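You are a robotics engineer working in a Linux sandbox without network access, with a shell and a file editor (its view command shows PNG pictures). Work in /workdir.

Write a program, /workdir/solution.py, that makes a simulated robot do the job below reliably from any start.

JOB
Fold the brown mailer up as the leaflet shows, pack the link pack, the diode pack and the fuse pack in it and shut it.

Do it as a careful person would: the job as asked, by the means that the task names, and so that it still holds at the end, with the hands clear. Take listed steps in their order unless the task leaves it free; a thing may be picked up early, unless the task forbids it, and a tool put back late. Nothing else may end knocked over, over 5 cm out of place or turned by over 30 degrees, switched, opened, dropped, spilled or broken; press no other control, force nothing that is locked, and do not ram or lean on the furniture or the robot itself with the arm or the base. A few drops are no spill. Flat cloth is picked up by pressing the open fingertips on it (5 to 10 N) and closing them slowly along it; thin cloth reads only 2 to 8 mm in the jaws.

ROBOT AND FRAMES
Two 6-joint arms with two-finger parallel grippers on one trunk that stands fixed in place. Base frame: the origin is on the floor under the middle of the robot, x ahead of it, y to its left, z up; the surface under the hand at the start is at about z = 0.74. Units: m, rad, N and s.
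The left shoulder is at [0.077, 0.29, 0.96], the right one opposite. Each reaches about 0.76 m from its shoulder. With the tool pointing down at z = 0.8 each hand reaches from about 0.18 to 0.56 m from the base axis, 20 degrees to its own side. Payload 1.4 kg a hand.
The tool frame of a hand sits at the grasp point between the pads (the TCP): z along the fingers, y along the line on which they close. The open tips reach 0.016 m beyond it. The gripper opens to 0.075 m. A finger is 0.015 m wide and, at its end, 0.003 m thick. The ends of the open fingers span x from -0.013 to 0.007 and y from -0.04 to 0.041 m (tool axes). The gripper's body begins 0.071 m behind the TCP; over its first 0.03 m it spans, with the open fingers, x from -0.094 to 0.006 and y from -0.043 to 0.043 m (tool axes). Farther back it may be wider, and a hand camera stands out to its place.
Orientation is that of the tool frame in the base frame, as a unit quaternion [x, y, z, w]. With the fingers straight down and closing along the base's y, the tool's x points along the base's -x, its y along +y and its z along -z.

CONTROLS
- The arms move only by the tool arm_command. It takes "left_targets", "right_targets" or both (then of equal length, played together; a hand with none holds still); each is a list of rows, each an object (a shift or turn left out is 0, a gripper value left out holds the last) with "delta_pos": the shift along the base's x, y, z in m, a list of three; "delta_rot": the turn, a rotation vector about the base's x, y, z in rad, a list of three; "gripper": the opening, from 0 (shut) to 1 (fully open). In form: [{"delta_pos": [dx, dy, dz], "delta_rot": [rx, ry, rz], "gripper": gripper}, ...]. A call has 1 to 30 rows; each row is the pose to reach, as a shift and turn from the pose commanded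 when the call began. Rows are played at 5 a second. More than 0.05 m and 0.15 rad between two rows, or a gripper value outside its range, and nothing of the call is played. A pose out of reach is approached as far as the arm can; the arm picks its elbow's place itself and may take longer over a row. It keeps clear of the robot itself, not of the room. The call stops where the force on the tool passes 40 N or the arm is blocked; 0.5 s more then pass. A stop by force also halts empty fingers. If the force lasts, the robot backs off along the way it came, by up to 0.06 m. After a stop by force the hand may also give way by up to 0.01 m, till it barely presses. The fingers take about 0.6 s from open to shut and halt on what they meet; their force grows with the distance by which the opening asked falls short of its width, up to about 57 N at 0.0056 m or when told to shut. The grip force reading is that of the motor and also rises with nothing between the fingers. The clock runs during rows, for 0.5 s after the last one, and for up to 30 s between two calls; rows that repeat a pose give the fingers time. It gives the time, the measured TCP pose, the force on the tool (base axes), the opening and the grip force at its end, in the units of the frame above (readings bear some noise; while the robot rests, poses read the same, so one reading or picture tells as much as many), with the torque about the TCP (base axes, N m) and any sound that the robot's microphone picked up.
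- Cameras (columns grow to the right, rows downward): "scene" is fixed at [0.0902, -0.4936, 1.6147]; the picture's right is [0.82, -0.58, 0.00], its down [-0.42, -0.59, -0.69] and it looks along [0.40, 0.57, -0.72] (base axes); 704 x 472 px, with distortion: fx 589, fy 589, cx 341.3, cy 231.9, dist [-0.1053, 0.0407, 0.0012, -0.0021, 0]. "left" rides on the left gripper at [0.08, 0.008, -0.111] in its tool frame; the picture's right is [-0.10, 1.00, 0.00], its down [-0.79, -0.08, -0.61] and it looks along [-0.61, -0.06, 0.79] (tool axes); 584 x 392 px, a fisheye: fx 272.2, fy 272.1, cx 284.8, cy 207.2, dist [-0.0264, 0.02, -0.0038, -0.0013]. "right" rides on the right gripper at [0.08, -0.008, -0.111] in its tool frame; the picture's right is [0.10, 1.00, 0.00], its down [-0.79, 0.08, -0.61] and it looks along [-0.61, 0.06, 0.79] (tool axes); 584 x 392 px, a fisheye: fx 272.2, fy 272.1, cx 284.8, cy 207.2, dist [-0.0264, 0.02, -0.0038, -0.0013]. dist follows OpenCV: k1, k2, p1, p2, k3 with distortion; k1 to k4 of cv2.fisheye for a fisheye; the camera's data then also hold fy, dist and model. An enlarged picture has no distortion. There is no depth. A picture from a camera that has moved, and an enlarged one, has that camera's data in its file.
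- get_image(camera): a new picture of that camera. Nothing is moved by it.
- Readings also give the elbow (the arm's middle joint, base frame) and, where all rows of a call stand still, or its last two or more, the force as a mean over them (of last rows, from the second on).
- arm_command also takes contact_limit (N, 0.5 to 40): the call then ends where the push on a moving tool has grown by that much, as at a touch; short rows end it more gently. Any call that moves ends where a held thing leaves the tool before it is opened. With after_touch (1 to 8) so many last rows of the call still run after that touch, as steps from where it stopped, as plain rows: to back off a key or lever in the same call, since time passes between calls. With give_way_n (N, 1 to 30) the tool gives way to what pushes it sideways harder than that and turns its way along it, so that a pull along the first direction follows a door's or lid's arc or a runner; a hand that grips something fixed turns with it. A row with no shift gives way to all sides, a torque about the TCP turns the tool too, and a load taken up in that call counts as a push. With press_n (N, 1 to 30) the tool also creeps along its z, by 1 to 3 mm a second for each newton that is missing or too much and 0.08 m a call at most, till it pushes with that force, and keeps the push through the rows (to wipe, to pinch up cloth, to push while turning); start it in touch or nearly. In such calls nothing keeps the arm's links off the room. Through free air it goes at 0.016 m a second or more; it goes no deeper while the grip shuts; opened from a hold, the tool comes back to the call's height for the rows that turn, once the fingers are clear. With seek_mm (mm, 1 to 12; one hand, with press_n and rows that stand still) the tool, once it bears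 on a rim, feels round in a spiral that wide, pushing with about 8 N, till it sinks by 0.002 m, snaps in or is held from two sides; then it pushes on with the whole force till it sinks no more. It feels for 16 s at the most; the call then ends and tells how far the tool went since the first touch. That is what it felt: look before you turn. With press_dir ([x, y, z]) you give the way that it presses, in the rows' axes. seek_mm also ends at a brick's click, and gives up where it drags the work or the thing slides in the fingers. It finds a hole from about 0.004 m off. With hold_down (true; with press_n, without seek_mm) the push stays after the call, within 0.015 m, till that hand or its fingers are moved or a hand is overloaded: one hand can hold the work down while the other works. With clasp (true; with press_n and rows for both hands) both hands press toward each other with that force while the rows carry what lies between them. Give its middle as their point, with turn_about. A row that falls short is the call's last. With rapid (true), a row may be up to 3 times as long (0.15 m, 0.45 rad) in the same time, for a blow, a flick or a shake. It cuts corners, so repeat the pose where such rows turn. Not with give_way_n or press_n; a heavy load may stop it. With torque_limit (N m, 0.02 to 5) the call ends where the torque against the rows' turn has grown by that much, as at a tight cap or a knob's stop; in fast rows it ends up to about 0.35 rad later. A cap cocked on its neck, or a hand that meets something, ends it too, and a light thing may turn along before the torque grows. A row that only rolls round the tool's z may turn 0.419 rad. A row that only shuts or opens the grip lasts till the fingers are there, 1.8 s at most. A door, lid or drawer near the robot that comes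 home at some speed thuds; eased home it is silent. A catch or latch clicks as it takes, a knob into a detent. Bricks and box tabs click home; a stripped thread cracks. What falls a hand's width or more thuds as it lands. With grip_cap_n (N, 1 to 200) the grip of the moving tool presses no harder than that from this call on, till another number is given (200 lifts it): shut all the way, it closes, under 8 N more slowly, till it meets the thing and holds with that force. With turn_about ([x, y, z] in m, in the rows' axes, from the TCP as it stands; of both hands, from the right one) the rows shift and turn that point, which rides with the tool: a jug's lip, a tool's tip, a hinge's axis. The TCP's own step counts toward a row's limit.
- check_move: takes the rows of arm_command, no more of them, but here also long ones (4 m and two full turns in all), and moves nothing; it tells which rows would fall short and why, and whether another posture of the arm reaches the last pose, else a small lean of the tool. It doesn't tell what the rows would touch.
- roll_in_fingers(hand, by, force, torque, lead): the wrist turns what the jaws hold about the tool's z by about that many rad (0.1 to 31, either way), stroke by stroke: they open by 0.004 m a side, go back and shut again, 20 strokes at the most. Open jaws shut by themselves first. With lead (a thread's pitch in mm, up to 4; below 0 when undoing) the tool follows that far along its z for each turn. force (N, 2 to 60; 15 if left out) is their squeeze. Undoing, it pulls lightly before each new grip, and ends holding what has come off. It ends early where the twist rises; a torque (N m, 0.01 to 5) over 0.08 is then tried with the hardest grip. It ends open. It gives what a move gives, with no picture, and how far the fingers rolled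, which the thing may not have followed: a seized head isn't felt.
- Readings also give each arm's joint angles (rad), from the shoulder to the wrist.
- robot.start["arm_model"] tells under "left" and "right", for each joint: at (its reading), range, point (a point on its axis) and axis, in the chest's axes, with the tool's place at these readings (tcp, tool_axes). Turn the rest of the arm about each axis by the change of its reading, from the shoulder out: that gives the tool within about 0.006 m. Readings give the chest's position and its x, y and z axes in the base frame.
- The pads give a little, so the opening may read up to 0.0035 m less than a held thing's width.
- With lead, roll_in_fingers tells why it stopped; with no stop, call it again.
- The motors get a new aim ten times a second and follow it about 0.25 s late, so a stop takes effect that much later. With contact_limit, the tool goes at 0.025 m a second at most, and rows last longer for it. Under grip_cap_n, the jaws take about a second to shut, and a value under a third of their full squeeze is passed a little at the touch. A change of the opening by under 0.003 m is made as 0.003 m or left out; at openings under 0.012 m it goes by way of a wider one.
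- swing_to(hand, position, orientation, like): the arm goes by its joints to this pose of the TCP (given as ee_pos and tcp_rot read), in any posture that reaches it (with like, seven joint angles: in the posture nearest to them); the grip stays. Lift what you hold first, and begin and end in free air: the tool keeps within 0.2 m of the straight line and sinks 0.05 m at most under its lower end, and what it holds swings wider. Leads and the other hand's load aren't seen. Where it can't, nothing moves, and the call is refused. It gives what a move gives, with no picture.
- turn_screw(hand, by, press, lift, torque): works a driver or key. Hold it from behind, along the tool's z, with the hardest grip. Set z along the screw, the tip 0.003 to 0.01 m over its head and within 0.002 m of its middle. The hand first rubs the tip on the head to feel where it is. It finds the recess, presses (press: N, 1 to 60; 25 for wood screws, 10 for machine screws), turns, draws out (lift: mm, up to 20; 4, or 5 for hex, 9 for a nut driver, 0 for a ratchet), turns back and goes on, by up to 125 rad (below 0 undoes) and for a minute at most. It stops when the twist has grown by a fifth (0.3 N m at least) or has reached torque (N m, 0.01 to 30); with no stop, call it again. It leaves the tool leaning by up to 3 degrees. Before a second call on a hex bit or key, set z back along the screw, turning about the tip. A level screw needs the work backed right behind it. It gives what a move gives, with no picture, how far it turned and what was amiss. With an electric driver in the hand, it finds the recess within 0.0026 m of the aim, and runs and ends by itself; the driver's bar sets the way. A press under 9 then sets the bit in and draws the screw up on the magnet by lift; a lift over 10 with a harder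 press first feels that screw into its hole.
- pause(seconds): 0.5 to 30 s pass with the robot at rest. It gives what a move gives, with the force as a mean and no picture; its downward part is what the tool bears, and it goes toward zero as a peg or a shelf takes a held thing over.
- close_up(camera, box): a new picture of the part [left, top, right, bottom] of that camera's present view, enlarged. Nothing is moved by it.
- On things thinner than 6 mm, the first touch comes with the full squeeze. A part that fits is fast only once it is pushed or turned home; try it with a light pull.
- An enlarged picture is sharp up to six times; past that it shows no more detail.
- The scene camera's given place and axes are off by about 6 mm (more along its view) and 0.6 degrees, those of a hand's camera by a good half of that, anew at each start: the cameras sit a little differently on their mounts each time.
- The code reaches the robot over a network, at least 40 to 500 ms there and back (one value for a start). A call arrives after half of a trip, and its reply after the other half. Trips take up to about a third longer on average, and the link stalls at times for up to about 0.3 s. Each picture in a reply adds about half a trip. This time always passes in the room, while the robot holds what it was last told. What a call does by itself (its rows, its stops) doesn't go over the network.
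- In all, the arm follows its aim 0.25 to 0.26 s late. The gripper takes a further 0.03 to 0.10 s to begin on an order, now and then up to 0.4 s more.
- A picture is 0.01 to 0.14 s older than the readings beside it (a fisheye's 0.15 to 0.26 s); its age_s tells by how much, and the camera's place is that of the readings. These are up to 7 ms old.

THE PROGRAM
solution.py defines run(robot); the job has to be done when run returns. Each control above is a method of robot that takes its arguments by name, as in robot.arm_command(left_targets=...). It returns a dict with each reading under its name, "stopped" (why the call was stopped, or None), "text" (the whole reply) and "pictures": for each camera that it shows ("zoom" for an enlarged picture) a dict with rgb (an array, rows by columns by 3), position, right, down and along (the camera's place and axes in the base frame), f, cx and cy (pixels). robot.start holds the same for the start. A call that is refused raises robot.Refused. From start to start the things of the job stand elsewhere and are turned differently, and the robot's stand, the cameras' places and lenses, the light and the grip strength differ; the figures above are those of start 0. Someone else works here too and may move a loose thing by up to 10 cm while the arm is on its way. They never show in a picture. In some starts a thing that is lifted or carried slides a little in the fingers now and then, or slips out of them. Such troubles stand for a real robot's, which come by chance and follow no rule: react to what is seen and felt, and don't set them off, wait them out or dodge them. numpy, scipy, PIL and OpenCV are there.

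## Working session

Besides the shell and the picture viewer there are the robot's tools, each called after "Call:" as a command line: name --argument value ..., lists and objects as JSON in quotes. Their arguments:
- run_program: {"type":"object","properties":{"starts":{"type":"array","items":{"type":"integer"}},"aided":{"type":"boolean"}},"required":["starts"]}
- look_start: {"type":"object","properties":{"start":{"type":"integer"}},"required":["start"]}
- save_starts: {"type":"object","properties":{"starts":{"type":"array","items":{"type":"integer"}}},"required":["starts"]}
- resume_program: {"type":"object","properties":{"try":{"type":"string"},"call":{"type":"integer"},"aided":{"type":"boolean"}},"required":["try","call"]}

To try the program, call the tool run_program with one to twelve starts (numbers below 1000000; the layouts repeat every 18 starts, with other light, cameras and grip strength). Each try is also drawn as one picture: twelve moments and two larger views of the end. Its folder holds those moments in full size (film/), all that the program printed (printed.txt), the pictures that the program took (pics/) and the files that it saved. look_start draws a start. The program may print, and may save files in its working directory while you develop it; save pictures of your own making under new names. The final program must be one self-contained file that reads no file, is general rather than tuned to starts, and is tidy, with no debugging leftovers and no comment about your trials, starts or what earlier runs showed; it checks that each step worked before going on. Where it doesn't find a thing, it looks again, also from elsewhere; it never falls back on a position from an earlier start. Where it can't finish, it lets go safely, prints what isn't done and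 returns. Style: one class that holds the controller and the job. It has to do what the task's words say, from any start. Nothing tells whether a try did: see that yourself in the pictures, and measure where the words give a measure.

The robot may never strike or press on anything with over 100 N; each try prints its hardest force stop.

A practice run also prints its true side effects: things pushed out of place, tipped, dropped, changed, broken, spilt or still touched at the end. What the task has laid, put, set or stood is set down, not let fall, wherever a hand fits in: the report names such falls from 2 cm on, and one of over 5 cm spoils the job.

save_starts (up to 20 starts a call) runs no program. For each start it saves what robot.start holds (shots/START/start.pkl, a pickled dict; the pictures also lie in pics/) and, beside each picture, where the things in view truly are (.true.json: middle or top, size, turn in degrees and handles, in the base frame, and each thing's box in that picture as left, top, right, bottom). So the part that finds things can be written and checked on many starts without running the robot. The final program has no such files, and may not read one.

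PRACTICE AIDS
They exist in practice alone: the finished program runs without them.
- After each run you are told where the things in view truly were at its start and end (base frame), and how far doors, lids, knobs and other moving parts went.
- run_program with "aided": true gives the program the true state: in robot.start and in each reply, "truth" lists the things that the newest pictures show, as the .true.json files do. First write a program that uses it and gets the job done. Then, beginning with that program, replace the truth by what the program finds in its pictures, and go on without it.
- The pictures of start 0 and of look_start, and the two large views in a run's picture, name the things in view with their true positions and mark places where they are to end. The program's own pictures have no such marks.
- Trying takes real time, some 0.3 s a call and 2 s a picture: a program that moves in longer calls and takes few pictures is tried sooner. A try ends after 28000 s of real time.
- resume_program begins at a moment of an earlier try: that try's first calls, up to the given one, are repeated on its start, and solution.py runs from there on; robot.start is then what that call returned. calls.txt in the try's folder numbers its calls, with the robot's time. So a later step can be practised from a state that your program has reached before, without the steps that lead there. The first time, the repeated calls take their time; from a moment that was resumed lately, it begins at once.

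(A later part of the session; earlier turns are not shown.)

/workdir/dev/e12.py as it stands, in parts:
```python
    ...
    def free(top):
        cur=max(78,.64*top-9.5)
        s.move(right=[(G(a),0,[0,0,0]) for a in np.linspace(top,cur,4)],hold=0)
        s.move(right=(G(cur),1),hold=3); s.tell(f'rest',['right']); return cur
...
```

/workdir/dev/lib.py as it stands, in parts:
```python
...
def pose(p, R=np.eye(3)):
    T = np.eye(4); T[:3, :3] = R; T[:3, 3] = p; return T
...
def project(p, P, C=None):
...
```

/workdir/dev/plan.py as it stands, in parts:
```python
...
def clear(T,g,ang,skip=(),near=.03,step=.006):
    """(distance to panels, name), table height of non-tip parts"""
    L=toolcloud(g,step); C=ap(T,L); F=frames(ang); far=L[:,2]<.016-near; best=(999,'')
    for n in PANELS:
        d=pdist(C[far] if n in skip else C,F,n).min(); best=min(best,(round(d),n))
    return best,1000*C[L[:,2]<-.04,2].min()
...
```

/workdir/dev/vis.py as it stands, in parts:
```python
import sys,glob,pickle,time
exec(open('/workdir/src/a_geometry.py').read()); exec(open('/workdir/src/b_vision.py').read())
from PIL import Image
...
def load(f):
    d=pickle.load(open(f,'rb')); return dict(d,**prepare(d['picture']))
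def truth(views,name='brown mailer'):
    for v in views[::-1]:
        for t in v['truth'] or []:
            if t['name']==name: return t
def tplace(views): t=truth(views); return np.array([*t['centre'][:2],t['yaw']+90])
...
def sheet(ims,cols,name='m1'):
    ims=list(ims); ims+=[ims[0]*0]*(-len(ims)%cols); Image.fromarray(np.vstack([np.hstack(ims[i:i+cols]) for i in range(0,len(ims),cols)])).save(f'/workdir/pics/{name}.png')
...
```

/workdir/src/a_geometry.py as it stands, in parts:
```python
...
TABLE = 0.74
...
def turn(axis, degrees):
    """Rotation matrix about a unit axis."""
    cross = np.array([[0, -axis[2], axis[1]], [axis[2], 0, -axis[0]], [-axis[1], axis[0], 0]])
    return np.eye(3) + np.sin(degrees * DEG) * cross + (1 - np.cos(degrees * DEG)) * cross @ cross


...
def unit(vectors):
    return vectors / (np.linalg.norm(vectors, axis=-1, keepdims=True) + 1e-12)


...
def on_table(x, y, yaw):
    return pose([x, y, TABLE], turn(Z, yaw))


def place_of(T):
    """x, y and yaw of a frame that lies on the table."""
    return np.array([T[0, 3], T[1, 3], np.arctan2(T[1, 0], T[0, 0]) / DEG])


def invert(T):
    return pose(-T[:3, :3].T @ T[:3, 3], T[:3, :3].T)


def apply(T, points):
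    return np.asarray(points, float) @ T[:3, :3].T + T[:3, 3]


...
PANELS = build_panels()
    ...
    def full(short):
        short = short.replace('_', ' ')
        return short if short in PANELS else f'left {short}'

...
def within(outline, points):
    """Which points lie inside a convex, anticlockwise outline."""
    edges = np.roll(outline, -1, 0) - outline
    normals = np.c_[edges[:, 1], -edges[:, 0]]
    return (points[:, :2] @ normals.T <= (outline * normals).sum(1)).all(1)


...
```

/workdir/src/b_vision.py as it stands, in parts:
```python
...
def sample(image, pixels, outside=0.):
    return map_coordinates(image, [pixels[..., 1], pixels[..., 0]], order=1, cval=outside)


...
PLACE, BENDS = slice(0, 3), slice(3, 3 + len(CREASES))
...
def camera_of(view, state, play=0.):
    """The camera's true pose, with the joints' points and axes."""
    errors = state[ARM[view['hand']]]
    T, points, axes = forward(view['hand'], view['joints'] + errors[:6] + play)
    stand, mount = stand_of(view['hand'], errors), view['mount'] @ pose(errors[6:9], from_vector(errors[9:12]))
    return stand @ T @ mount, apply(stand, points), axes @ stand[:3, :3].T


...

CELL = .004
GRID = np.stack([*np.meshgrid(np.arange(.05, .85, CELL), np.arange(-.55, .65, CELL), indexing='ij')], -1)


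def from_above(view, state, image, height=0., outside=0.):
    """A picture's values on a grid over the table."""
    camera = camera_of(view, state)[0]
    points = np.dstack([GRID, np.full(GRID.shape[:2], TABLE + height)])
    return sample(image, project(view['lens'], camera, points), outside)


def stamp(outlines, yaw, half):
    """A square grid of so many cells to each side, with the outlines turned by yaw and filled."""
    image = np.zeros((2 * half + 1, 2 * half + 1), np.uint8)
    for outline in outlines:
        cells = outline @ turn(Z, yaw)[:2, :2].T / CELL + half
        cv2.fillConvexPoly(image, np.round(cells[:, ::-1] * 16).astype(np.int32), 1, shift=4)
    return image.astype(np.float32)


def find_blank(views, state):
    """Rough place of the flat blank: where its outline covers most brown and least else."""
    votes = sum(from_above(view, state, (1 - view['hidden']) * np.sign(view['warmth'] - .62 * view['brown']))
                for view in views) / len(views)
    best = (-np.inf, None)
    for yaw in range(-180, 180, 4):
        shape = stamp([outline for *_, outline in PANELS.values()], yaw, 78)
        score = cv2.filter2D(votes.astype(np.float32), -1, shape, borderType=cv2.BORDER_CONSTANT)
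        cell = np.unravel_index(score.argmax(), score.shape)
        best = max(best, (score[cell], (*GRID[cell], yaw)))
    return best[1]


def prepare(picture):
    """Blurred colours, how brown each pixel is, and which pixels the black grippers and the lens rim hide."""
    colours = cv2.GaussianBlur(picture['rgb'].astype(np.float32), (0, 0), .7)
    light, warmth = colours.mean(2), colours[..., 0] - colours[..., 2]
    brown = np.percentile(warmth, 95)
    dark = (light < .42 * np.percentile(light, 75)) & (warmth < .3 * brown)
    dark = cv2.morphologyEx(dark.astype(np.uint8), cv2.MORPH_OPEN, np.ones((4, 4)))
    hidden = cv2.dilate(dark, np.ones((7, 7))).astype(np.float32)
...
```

View /workdir/pics/m1.png

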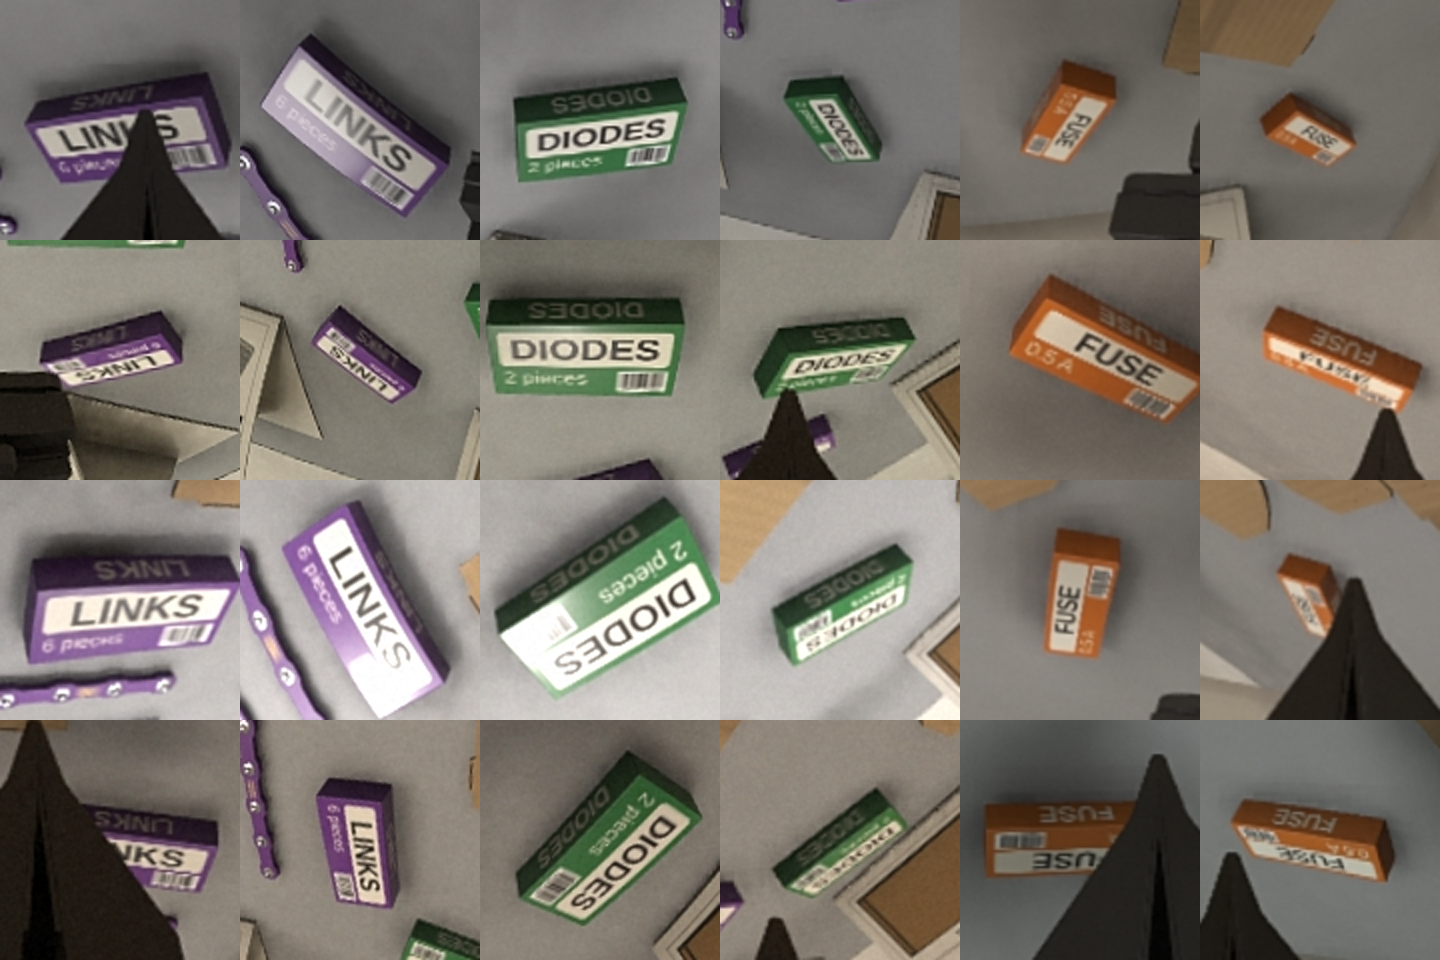

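```bash
cd /workdir; cat > /tmp/t9.py <<'E'
exec(open('/workdir/dev/vis.py').read()); S=pickle.load(open('/tmp/states.pkl','rb')); ims=[]
for run,s in list(S.items()):
    V=[load(f) for f in sorted(glob.glob(run+'/v*.pkl'))]; G=on_table(*s[PLACE])@invert(on_table(*tplace(V))); print(run[-7:])
    def stats(P,views):
        c=[]
        for v in views:
            u=project(v['lens'],camera_of(v,s)[0],P); ok=sample(v['hidden'],u,1.)==0; c.append(np.array([sample(v['colours'][...,i],u) for i in range(3)]).T[ok])
        h=cv2.cvtColor(np.vstack(c)[None].astype(np.float32)/255,cv2.COLOR_RGB2HSV)[0]; return h
    g=np.stack(np.meshgrid(np.linspace(-.45,.45,20),np.linspace(-.45,.45,20),[.5]),-1).reshape(-1,3); o=''
    for n in('link pack','diode pack','fuse pack'):
        t=truth(V,n); h=stats(apply(G@pose(t['centre'],turn(Z,t['yaw'])),g*t['size']),V); h=h[h[:,1]>np.percentile(h[:,1],60)]; o+=f" {n[:4]} H{np.percentile(h[:,0],[5,50,95]).round()} S{np.percentile(h[:,1],[5,50,95]).round(2)}"
    print(o); o=''
    for n,P in(('blank',apply(on_table(*s[PLACE]),g*[.2,.18,0])),('table',apply(on_table(*s[PLACE]),g*[.02,.06,0]+[-.09,.19,0]))):
        h=stats(P,V); o+=f" {n} H{np.percentile(h[:,0],[2,50,98]).round()} S{np.percentile(h[:,1],[2,50,98]).round(2)} V{np.percentile(h[:,2],[2,50,98]).round(2)}"
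    print(o)
E
python3 /tmp/t9.py; grep -n "def boxpose" -A4 dev/lib.py; grep -n "def take" -A12 dev/lib.py; sed -n 88,146p dev/dry.py | head -30; grep -h "^heard" runs/049*/text.txt | sort | uniq -c
```

```text
_start5
 link H[ 37. 285. 325.] S[0.12 0.25 0.54] diod H[ 80. 105. 127.] S[0.17 0.23 0.41] fuse H[23. 24. 25.] S[0.4  0.56 0.75]
 blank H[32. 33. 33.] S[0.39 0.43 0.46] V[0.34 0.46 0.51] table H[25. 35. 41.] S[0.03 0.08 0.11] V[0.34 0.42 0.46]
_start1
 link H[ 23. 305. 335.] S[0.15 0.2  0.4 ] diod H[ 43.  99. 117.] S[0.2  0.27 0.43] fuse H[23. 25. 28.] S[0.42 0.55 0.79]
 blank H[31. 33. 35.] S[0.45 0.46 0.48] V[0.42 0.55 0.65] table H[35. 39. 42.] S[0.19 0.28 0.35] V[0.25 0.29 0.34]
start12
 link H[280. 285. 304.] S[0.13 0.27 0.51] diod H[ 39. 110. 124.] S[0.12 0.23 0.42] fuse H[22. 24. 26.] S[0.33 0.45 0.74]
 blank H[31. 32. 33.] S[0.38 0.41 0.43] V[0.45 0.63 0.8 ] table H[19. 29. 35.] S[0.04 0.05 0.15] V[0.38 0.55 0.73]
start15
 link H[ 31. 297. 325.] S[0.21 0.26 0.45] diod H[ 34.  97. 127.] S[0.21 0.29 0.44] fuse H[23. 25. 28.] S[0.41 0.57 0.77]
 blank H[30. 35. 37.] S[0.37 0.4  0.5 ] V[0.39 0.49 0.58] table H[ 28. 120. 155.] S[0.02 0.03 0.22] V[0.42 0.46 0.52]
_start2
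 link H[ 34. 291. 313.] S[0.18 0.29 0.49] diod H[ 33. 103. 121.] S[0.16 0.23 0.38] fuse H[23. 24. 27.] S[0.38 0.48 0.69]
 blank H[31. 34. 36.] S[0.38 0.41 0.47] V[0.42 0.57 0.64] table H[28. 53. 86.] S[0.02 0.05 0.23] V[0.35 0.51 0.58]
138:    def boxpose(s):
139-        m = s.truth['brown mailer']; return pose([m['centre'][0], m['centre'][1], .74], rz(m['yaw'] + 90))
65:    def take(s, r):
66-        if 'left_ee_pos' in r:
67-            s.r = r
68-            for h in HANDS: s.T[h] = pose(r[h + '_ee_pos'], Rot.from_quat(r[h + '_tcp_rot']).as_matrix())
69-        for t in r.get('truth', []): s.truth[t['name'].replace('brown mailer ', '')] = t
70-        s.seen = [t['name'].replace('brown mailer ', '') for t in r.get('truth', [])]
71-        s.last = r
72-        return r
73-    def note(s, tag=''):
74-        s.log.append(dict(tag=tag, cmd={h: s.cmd[h].copy() for h in HANDS}, read={k: v for k, v in s.r.items() if k not in ('pictures', 'truth', 'text', 'arm_model')}, truth=dict(s.truth), seen=list(s.seen)))
75-    def save(s): pickle.dump(s.log, open('log.pkl', 'wb'))
76-    def q(s, h): return np.delete(s.r[h + '_joint angles'], 2)
77-    def swing(s, h, T):
    def reply(s):
        r=dict(stopped=None,text='',t=round(s.t,1),truth=s.truth,pictures={})
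        for h in HANDS:
            T=fk(h,s.q[h]); r.update({h+'_ee_pos':T[:3,3].tolist(),h+'_tcp_rot':Rot.from_matrix(T[:3,:3]).as_quat().tolist(),h+'_joint angles':np.insert(s.q[h],2,0).tolist(),h+'_grip_width':s.g[h]*.075,h+'_contact_force':[0,0,0],h+'_wrist_torque':[0,0,0],h+'_finger_force':0})
        return r
    def goto(s,h,T):
        s.qc[h],e=ik(h,T,s.qc[h]); s.q[h]=np.clip(s.q[h],s.qc[h]+BIAS-DEAD,s.qc[h]+BIAS+DEAD)
        if e>-.02: print('  !! unreachable',h,s.qc[h])
        c=np.vstack(armparts(h,s.qc[h],s.g[h])[:-2]); d=np.maximum(c[:,0]-.16,c[:,2]-.87).min()
        if d<.005 and s.t-s.warned>2: s.warned=s.t; print(f'  !! deck {h} {d*1000:.0f} t={s.t:.1f}')
    def check(s):
        g=gap(s.q['left'],s.q['right'],s.g['left'],s.g['right'])
        if g<.02: print(f'  !! arm gap {g*1000:.0f} t={s.t:.1f}')
    def watch(s,c,aims):
        N=len(next(iter(aims.values()))); worst=(9,0)
        for i in sorted({*range(N-1,-1,-3)}):
            a={h:aims[h][i] if h in aims else (c.qa[h],c.grip[h]) for h in HANDS}; worst=min(worst,(gap(a['left'][0],a['right'][0],a['left'][1],a['right'][1]),i))
            for h in aims:
                z=np.vstack(armparts(h,*a[h])[4:-2])[8*4:,2].min()-.74
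                if a[h][0][2]>2.7: print(f'  !! elbow {h} {a[h][0][2]:.2f} call {c.n+1} row {i}')
                if z<.012: print(f'  !! table {h} {z*1000:.0f} call {c.n+1} row {i}')
        if 'left' in aims:
            y=max((np.vstack(armparts('left',*a))[:,1].max()-c.B[1,3],i) for i,a in enumerate(aims['left']))
            if y[0]>.385: print(f'  !! wall {y[0]*1000:.0f} call {c.n+1} row {y[1]}/{N}')
        ang=getattr(c,'ang',None)
        if ang is not None:
            F=frames(ang)
            for h in aims:
                d={}
                for i in range(N-1,-1,-2):
      1 heard: click, click
```

```bash
cd /workdir; cat > /tmp/t9.py <<'E'
exec(open('/workdir/dev/vis.py').read()); S=pickle.load(open('/tmp/states.pkl','rb')); ims=[]
for run,s in list(S.items()):
    V=[load(f) for f in sorted(glob.glob(run+'/v*.pkl'))]
    P=np.dstack([GRID,np.full(GRID.shape[:2],TABLE)]).reshape(-1,3); L=apply(invert(on_table(*s[PLACE])),P)
    blank=np.any([within(o,L) for *_,o in PANELS.values()],0).reshape(GRID.shape[:2]).astype(np.uint8)
    ring=(cv2.dilate(blank,np.ones((25,25)))>cv2.dilate(blank,np.ones((5,5))))
    M=[]
    for v in V:
        c=np.log(v['colours']+8); ch=np.dstack([c[...,0]-c[...,2],c[...,1]-(c[...,0]+c[...,2])/2]); ch[v['hidden']>0]=np.nan
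        m=np.dstack([from_above(v,s,ch[...,i],0,np.nan) for i in range(2)]); M.append(m-np.nanmedian(m[ring],0))
    m=np.nanmedian(M,0); d=np.nan_to_num(np.hypot(m[...,0],1.5*m[...,1]),nan=1)
    im=cv2.applyColorMap(np.clip(d/.2*255,0,255).astype(np.uint8),cv2.COLORMAP_TURBO)[::-1,::-1,::-1]; ims.append(cv2.resize(im,None,fx=1.7,fy=1.7,interpolation=0))
sheet(ims,3)
E
python3 -W ignore /tmp/t9.py
```

```text
(no output)
```

View /workdir/pics/m1.png

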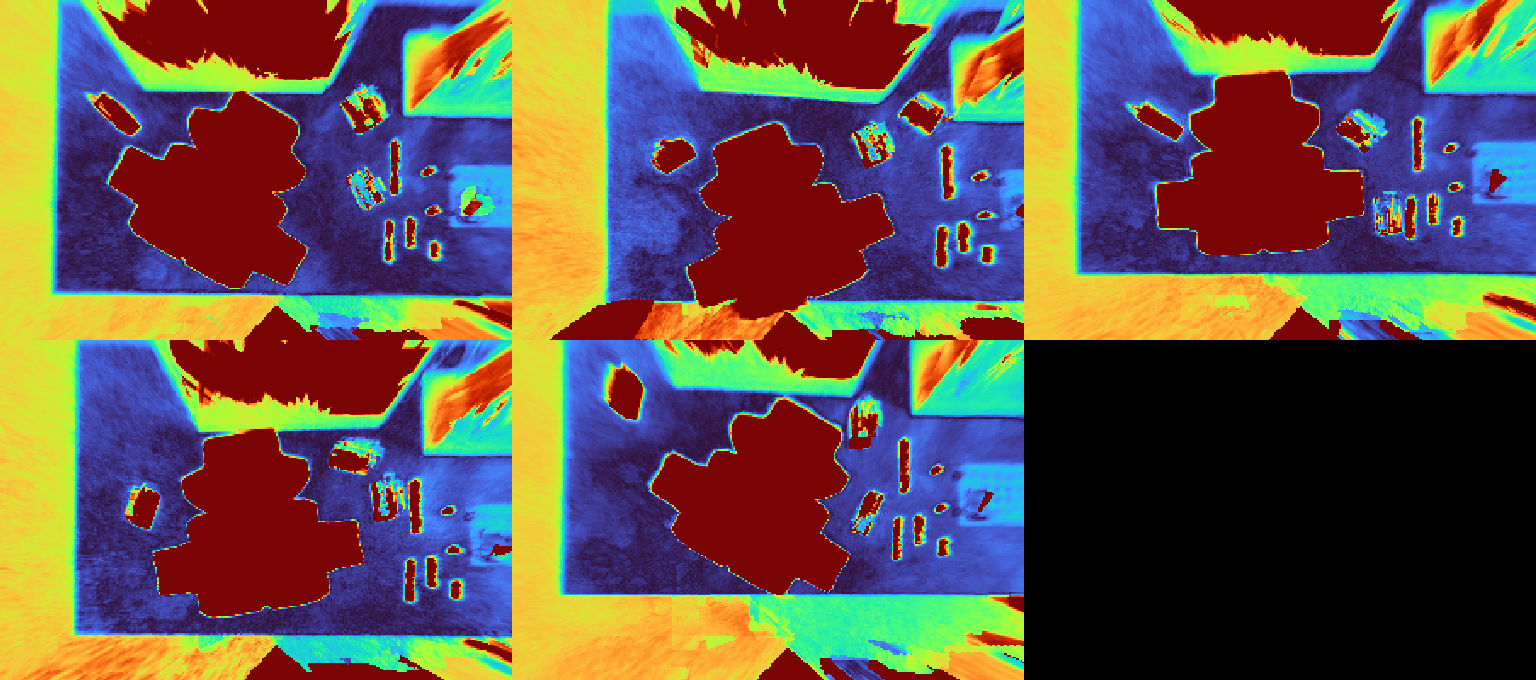

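```bash
cd /workdir; python3 - <<'E'
p='src/b_vision.py'; s=open(p).read()
s=s[:s.index("CELL = .004")]+'''CELL = .004
GRID = np.stack(np.meshgrid(np.arange(.05, .85, CELL), np.arange(-.55, .65, CELL), indexing='ij'), -1)
BLANK = [outline for *_, outline in PANELS.values()]


def rectangle(x0, x1, y0, y1):
    return np.array([[x0, y0], [x1, y0], [x1, y1], [x0, y1]])


def footprint(size, margin=0.):
    x, y = np.array(size[:2]) / 2 + margin
    return rectangle(-x, x, -y, y)


def placed(outlines, x, y, yaw):
    return [outline @ turn(Z, yaw)[:2, :2].T + [x, y] for outline in outlines]


def drawn(outlines, grid=GRID):
    """The cells of a grid that convex outlines cover."""
    image = np.zeros(grid.shape[:2], np.uint8)
    for outline in outlines:
        cells = (outline - grid[0, 0]) / (grid[1, 1] - grid[0, 0])
        cv2.fillConvexPoly(image, np.round(cells[:, ::-1] * 16).astype(np.int32), 1, shift=4)
    return image.astype(np.float32)


def square_grid(half, cell):
    steps = np.arange(-round(half / cell), round(half / cell) + 1) * cell
    return np.stack(np.meshgrid(steps, steps, indexing='ij'), -1)


def stamp(outlines, cell=CELL):
    return drawn(outlines, square_grid(np.abs(np.vstack(outlines)).max() + cell, cell))


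def grown(mask, distance, cell=CELL):
    size = 2 * round(distance / cell) + 1
    return cv2.dilate(mask.astype(np.float32), cv2.getStructuringElement(cv2.MORPH_ELLIPSE, (size, size)))


def covered(image, shape):
    """For each cell, the sum of the image under a shape laid there."""
    return cv2.filter2D(image.astype(np.float32), -1, shape, borderType=cv2.BORDER_CONSTANT)


def peak(image):
    return np.unravel_index(image.argmax(), image.shape)


def from_above(view, state, image, grid=GRID, height=0., outside=0.):
    """A picture's values on a level grid over the table."""
    points = np.dstack([grid, np.full(grid.shape[:2], TABLE + height)])
    return sample(image, project(view['lens'], camera_of(view, state)[0], points), outside)


def find_blank(views, state):
    """Rough place of the flat blank: where its outline covers most brown and least else."""
    votes = sum(from_above(view, state, (1 - view['hidden']) * np.sign(view['warmth'] - .62 * view['brown']))
                for view in views)
    scores = {yaw: covered(votes, stamp(placed(BLANK, 0, 0, yaw))) for yaw in range(-180, 180, 4)}
    yaw = max(scores, key=lambda yaw: scores[yaw].max())
    return (*GRID[peak(scores[yaw])], yaw)


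def find_obstacles(views, state):
    """The cells whose colour is not that of the table round the flat blank; the blank's own count as free."""
    blank = grown(drawn(placed(BLANK, *state[PLACE])), .008)
    around = grown(blank, .04) > blank
    tints = []
    for view in views:
        tint = np.ma.masked_invalid([from_above(view, state, np.where(view['hidden'], np.nan, channel), outside=np.nan)
                                     for channel in view['tint']])
        tints.append(tint - np.ma.median(tint[:, around], 1)[:, None, None])
    warm, green = np.ma.median(np.ma.array(tints), 0).filled(1)
    return (cv2.medianBlur(np.hypot(warm, 1.5 * green).astype(np.float32), 3) > .065) & (blank == 0)


# Each pack's size, the limits of its tint (red over blue, green over both), and its place across the mailer's floor.
PACKS = {'link pack': ((.085, .040, .017), (-9, .4), (-9, -.13), -.051),
         'diode pack': ((.085, .045, .017), (-9, .35), (.15, 9), .001),
         'fuse pack': ((.082, .032, .017), (.85, 9), (-.3, .25), .054)}


def pack_colour(view, name):
    """How surely each pixel has a pack's colour."""
    inside = [np.minimum(channel - low, high - channel) for channel, (low, high) in zip(view['tint'], PACKS[name][1:3])]
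    return np.clip(.5 + np.minimum(*inside) / .1, 0, 1)


def ringed(shape, cell):
    """A shape's mean less that of a band round it, as a filter."""
    shape = np.pad(shape, round(.012 / cell))
    band = grown(shape, .012, cell) - grown(shape, .004, cell)
    return shape / shape.sum() - band / band.sum()


def match_pack(views, state, name, near, size):
    """Score, x, y and yaw of the best match of a pack's silhouette about a point."""
    cell, best = .0015, (-np.inf,)
    grid = square_grid(.1, cell) + near
    seen = [(from_above(view, state, pack_colour(view, name), grid, size[2] / 2), camera_of(view, state)[0][:3, 3])
            for view in views]
    for yaw in range(-90, 90, 3):
        score, outline = 0, placed([footprint(size)], 0, 0, yaw)[0]
        for image, eye in seen:
            faces = [(near + outline - eye[:2]) * (eye[2] - TABLE - size[2] / 2) / (eye[2] - TABLE - z) + eye[:2] - near
                     for z in (0, size[2])]
            hull = cv2.convexHull(np.vstack(faces).astype(np.float32))[:, 0]
            score = score + covered(image, ringed(stamp([hull], cell), cell)) / len(seen)
        best = max(best, (score.max(), *grid[peak(score)], yaw))
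    return best


def find_pack(views, state, name, allowed):
    """x, y, yaw and size, as it lies, of a pack on the allowed cells; None if the pictures don't show it."""
    size, weights, colours = PACKS[name][0], [], []
    for view in views:
        ray = camera_of(view, state)[0][:3, 3] - np.dstack([GRID, np.full(GRID.shape[:2], TABLE)])
        nearness = (unit(ray)[..., 2] > .3) * unit(ray)[..., 2] / (ray ** 2).sum(2)
        weights.append(nearness * from_above(view, state, 1 - view['hidden']))
        colours.append(from_above(view, state, pack_colour(view, name), height=size[2] / 2))
    weights = np.array([cv2.blur(weight, (15, 15)) for weight in weights]) + 1e-3
    votes = (weights * colours).sum(0) / (weights.sum(0) + 1)
    scores = allowed * np.max([covered(votes, ringed(stamp(placed([footprint(size)], 0, 0, yaw)), CELL))
                               for yaw in range(0, 180, 15)], 0)
    matches = []
    for _ in range(2):
        cell = peak(scores)
        nearest = [views[i] for i in np.argsort(-weights[:, cell[0], cell[1]])[:3]
                   if weights[i][cell] >= .4 * weights[:, cell[0], cell[1]].max()]
        matches.append((*match_pack(nearest, state, name, GRID[cell], size), size))
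        scores = scores * (np.linalg.norm(GRID - GRID[cell], axis=2) > .06)
    score, *found = max(matches)
    return found if score > .3 else None


def prepare(picture):
    """How brown each pixel is, its tint against the grey table, and which pixels the black grippers hide."""
    colours = cv2.GaussianBlur(picture['rgb'].astype(np.float32), (0, 0), .7)
    light, warmth = colours.mean(2), colours[..., 0] - colours[..., 2]
    brown = np.percentile(warmth, 95)
    red, green, blue = np.log(colours + 8).transpose(2, 0, 1)
    tint = np.array([red - blue, green - (red + blue) / 2])
    dark = (light < .42 * np.percentile(light, 75)) & (warmth < .3 * brown)
    tint -= np.median(tint[:, ~dark & (tint[0] <= np.median(tint[0, ~dark]))], 1)[:, None, None]
    dark = cv2.morphologyEx((dark & (np.abs(tint[1]) < .15)).astype(np.uint8), cv2.MORPH_OPEN, np.ones((4, 4)))
    hidden = cv2.dilate(dark, np.ones((7, 7))).astype(np.float32)
    return dict(light=light, warmth=warmth, brown=brown, tint=tint, hidden=hidden,
                lens={key: picture[key] for key in ('f', 'fy', 'cx', 'cy', 'dist')})


'''
open(p,'w').write(s)
E
cat > /tmp/t9.py <<'E'
exec(open('/workdir/dev/vis.py').read()); S=pickle.load(open('/tmp/states.pkl','rb')); ims=[]
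mp=match_pack; log=[]
def match_pack(*a): r=mp(*a); log.append(round(float(r[0]),2)); return r
for run,s in list(S.items()):
    V=[load(f) for f in sorted(glob.glob(run+'/v*.pkl'))]; G=on_table(*s[PLACE])@invert(on_table(*tplace(V))@pose([-.0012,0,0])); t0=time.time()
    ob=find_obstacles(V,s); print(run[-7:],round(time.time()-t0,1),end=' '); im=np.dstack([ob*120.]*3)
    for n in PACKS:
        t=truth(V,n); log.clear(); t0=time.time(); f=find_pack(V,s,n,np.ones(ob.shape)); T=G@pose(t['centre'],turn(Z,t['yaw'])); e=np.array(f[:3])-place_of(T) if f else np.zeros(3); print(n[:4],np.round([e[0]*1000,e[1]*1000,(e[2]+90)%180-90],1),log,round(time.time()-t0,1),end=' ')
        if f: im[...,1]+=120*drawn(placed([footprint(f[3])],*f[:3]))
    print(); ims.append(im.astype(np.uint8)[::-1,::-1])
sheet(ims,5)
E
python3 /tmp/t9.py
```

```text
_start5 0.2 link [0. 0. 0.] [0.21, 0.2] 0.9 diod [-0.1  3.4 -2.3] [0.52, 0.29] 0.7 fuse [0. 0. 0.] [0.26, 0.19] 0.8 
_start1 0.3 link [-2.   2.8  3. ] [0.59, 0.31] 1.0 diod [-0.5  0.8  0. ] [0.4, 0.26] 0.9 fuse [0. 0. 0.] [0.23, 0.26] 1.0 
start12 0.3 link [ 1.  -0.5  1.2] [0.35, 0.23] 0.9 diod [ 0.3  1.1 -0.8] [0.36, 0.35] 0.8 fuse [0. 0. 0.] [0.28, 0.29] 0.5 
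start15 0.3 link [-0.6  0.7 -1. ] [0.44, 0.28] 0.9 diod [-1.2 -1.2  0. ] [0.53, 0.23] 0.7 fuse [-1.5 -1.8  5. ] [0.27, 0.31] 0.9 
_start2 0.2 link [-2.9  2.4 -1.4] [0.31, 0.24] 0.9 diod [-2.3 -1.4 -3.4] [0.48, 0.27] 0.5 fuse [-1.8 -1.3  7.6] [0.34, 0.34] 0.6 
```

View /workdir/pics/m1.png

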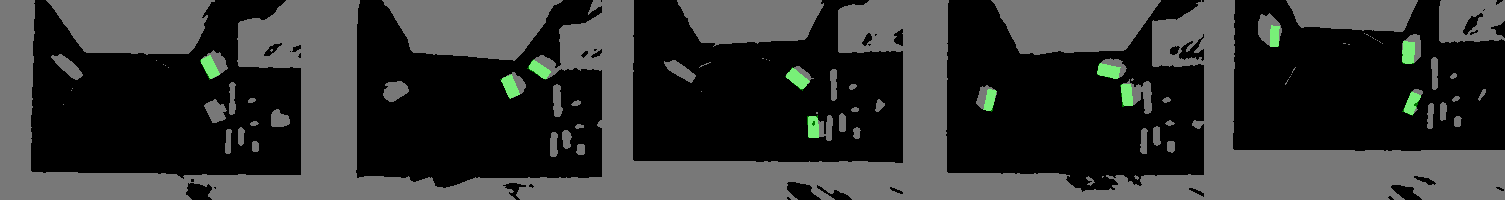

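```bash
cd /workdir; cat > /tmp/t10.py <<'E'
exec(open('/workdir/dev/vis.py').read()); S=pickle.load(open('/tmp/states.pkl','rb')); ims=[]
for run,s in list(S.items())[:3]:
    V=[load(f) for f in sorted(glob.glob(run+'/v*.pkl'))]; G=on_table(*s[PLACE])@invert(on_table(*tplace(V))); a=[];b=[]
    for n in PACKS:
        c=apply(G,truth(V,n)['centre']); g=square_grid(.08,.001)+c[:2]
        def q(v):
            r=camera_of(v,s)[0][:3,3]-c; return unit(r)[2]/(r@r)*from_above(v,s,1-v['hidden'],g)[50:110,50:110].mean()
        for v in sorted(V,key=q)[::-1][:3]:
            a.append(np.dstack([from_above(v,s,v['picture']['rgb'][...,i].astype(float),g,.0085) for i in range(3)]).astype(np.uint8)); b.append(np.dstack([255*from_above(v,s,pack_colour(v,n),g,.0085)]*3).astype(np.uint8))
    ims+=a+b
sheet(ims,9)
E
python3 /tmp/t10.py
```

```text
(no output)
```

View /workdir/pics/m1.png

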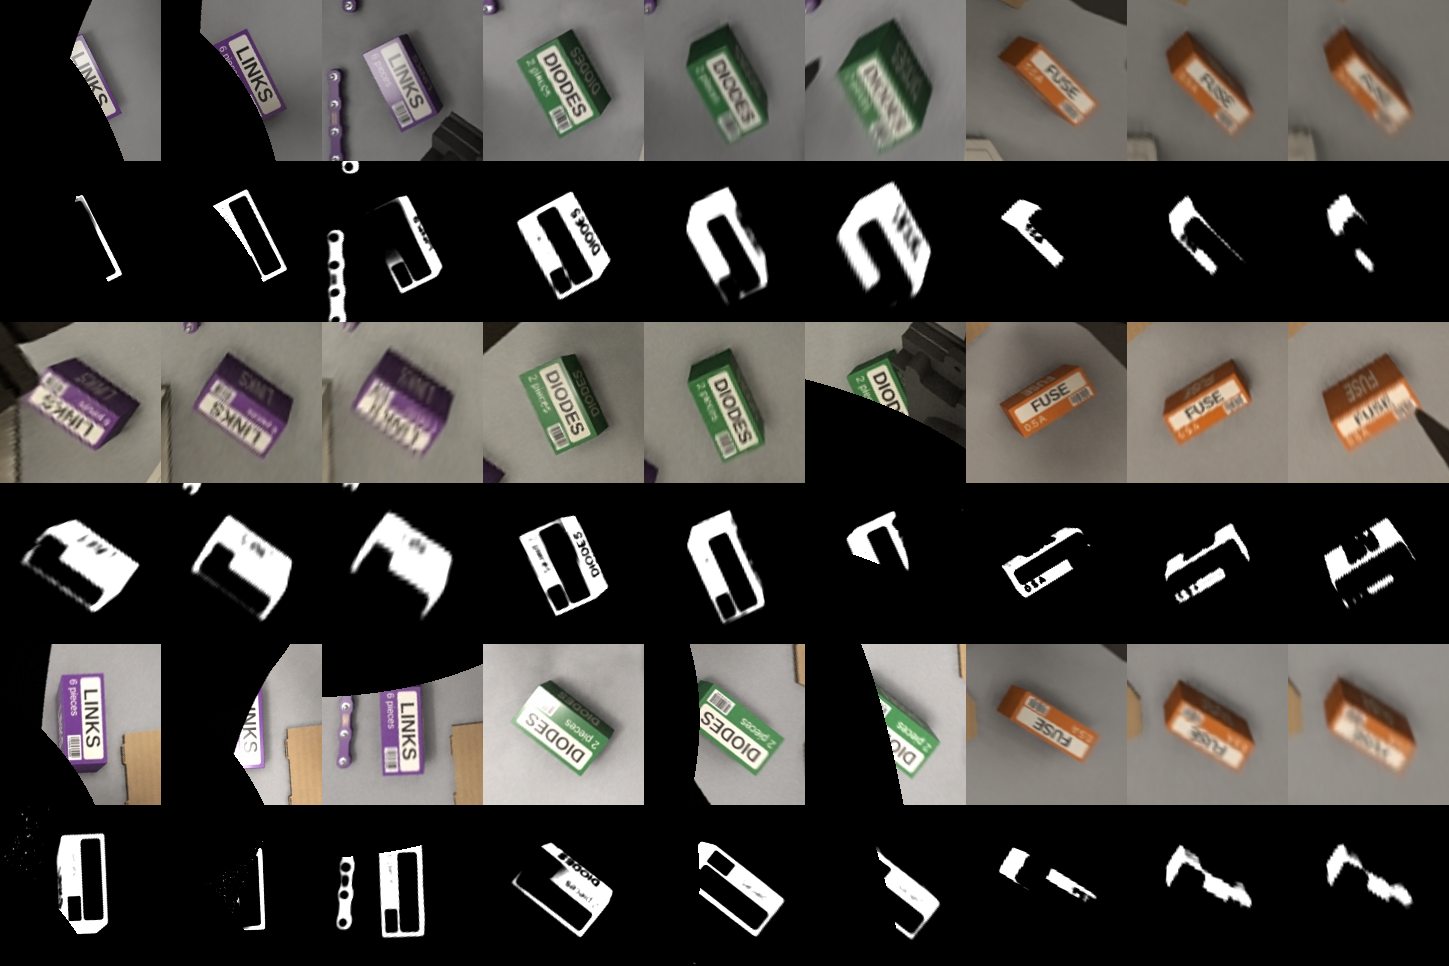

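```bash
cd /workdir; python3 - <<'E'
p='src/b_vision.py'; s=open(p).read()
a=s.index("# Each pack's size"); b=s.index("def ringed")
s=s[:a]+'''# Each pack's size, and two lines that bound its tint (red over blue, green over both, one).
PACKS = {'link pack': ((.085, .040, .017), [(0, -1, -.09), (-.3, 0, .11)]),
         'diode pack': ((.085, .045, .017), [(0, 1, -.1), (-.3, 0, .1)]),
         'fuse pack': ((.082, .032, .017), [(.17, -1, -.085), (.3, 0, -.11)])}


def pack_colour(view, name):
    """How surely each pixel has a pack's colour."""
    margins = [warm * view['tint'][0] + green * view['tint'][1] + one for warm, green, one in PACKS[name][1]]
    return np.clip(.5 + np.minimum(*margins) / .04, 0, 1)


def pack_image(view, state, name, grid, height):
    """On a fine grid: 1 on a pack's colour and on its bright label, 0 elsewhere, a half where the view is hidden."""
    colour, light, hidden = (from_above(view, state, image, grid, height, outside) for image, outside in
                             ((pack_colour(view, name), 0), (view['light'], 0), (view['hidden'], 1)))
    cell = grid[1, 0, 0] - grid[0, 0, 0]
    label = (light > 1.25 * np.median(light[hidden < 1] if hidden.min() < 1 else 0)) * grown(colour, .015, cell)
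    filled = cv2.morphologyEx(np.maximum(colour, label).astype(np.float32), cv2.MORPH_CLOSE, np.ones((5, 5)))
    return np.maximum(filled, .5 * hidden)


'''+s[b:]
s=s.replace("""    seen = [(from_above(view, state, pack_colour(view, name), grid, size[2] / 2), camera_of(view, state)[0][:3, 3])
            for view in views]
""","""    seen = [(pack_image(view, state, name, grid, size[2] / 2), camera_of(view, state)[0][:3, 3]) for view in views]
    within_reach = np.linalg.norm(grid - near, axis=2) < .03
""").replace("        best = max(best, (score.max(), *grid[peak(score)], yaw))","        best = max(best, (score[within_reach].max(), *grid[peak(score * within_reach)], yaw))")
s=s.replace("square_grid(.1, cell)","square_grid(.09, cell)")
s=s.replace("""        weights.append(nearness * from_above(view, state, 1 - view['hidden']))""","""        weights.append(nearness * cv2.blur(from_above(view, state, 1 - view['hidden']), (21, 21)) ** 4)""")
s=s.replace("""    weights = np.array([cv2.blur(weight, (15, 15)) for weight in weights]) + 1e-3""","""    weights = np.array(weights)""")
s=s.replace("score > .3 else","score > .5 else")
open(p,'w').write(s)
E
python3 /tmp/t9.py
```

```text
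_start5 0.3 link [1.1 2.7 0.7] [0.27, 0.87] 1.1 diod [0.4 2.4 0.7] [0.96, 0.73] 0.8 fuse [-1.4  0.3  0.7] [0.81, 0.41] 0.8 
_start1 0.3 link [-2.   2.8  3. ] [0.84, 0.32] 1.1 diod [-0.5  1.8  0. ] [0.85, 0.52] 0.7 fuse [-4.1 -0.7  2. ] [0.83, 0.51] 0.8 
start12 0.3 link [-1.5 -1.5 -1.8] [0.87, 0.23] 1.1 diod [0.8 2.6 2.2] [0.84, 0.48] 0.8 fuse [-2.5  0.6 -0.8] [0.8, 0.44] 0.8 
start15 0.3 link [-0.6  0.7 -1. ] [0.8, 0.32] 1.0 diod [-0.7 -1.2  0. ] [0.94, 0.37] 0.7 fuse [-0.5 -1.8 -1. ] [0.81, 0.43] 1.0 
_start2 0.3 link [-1.4  0.9 -1.4] [0.82, 0.29] 1.0 diod [-1.8 -1.4 -3.4] [0.82, 0.39] 0.6 fuse [-0.3 -1.3  1.6] [0.75, 0.43] 0.9 
```

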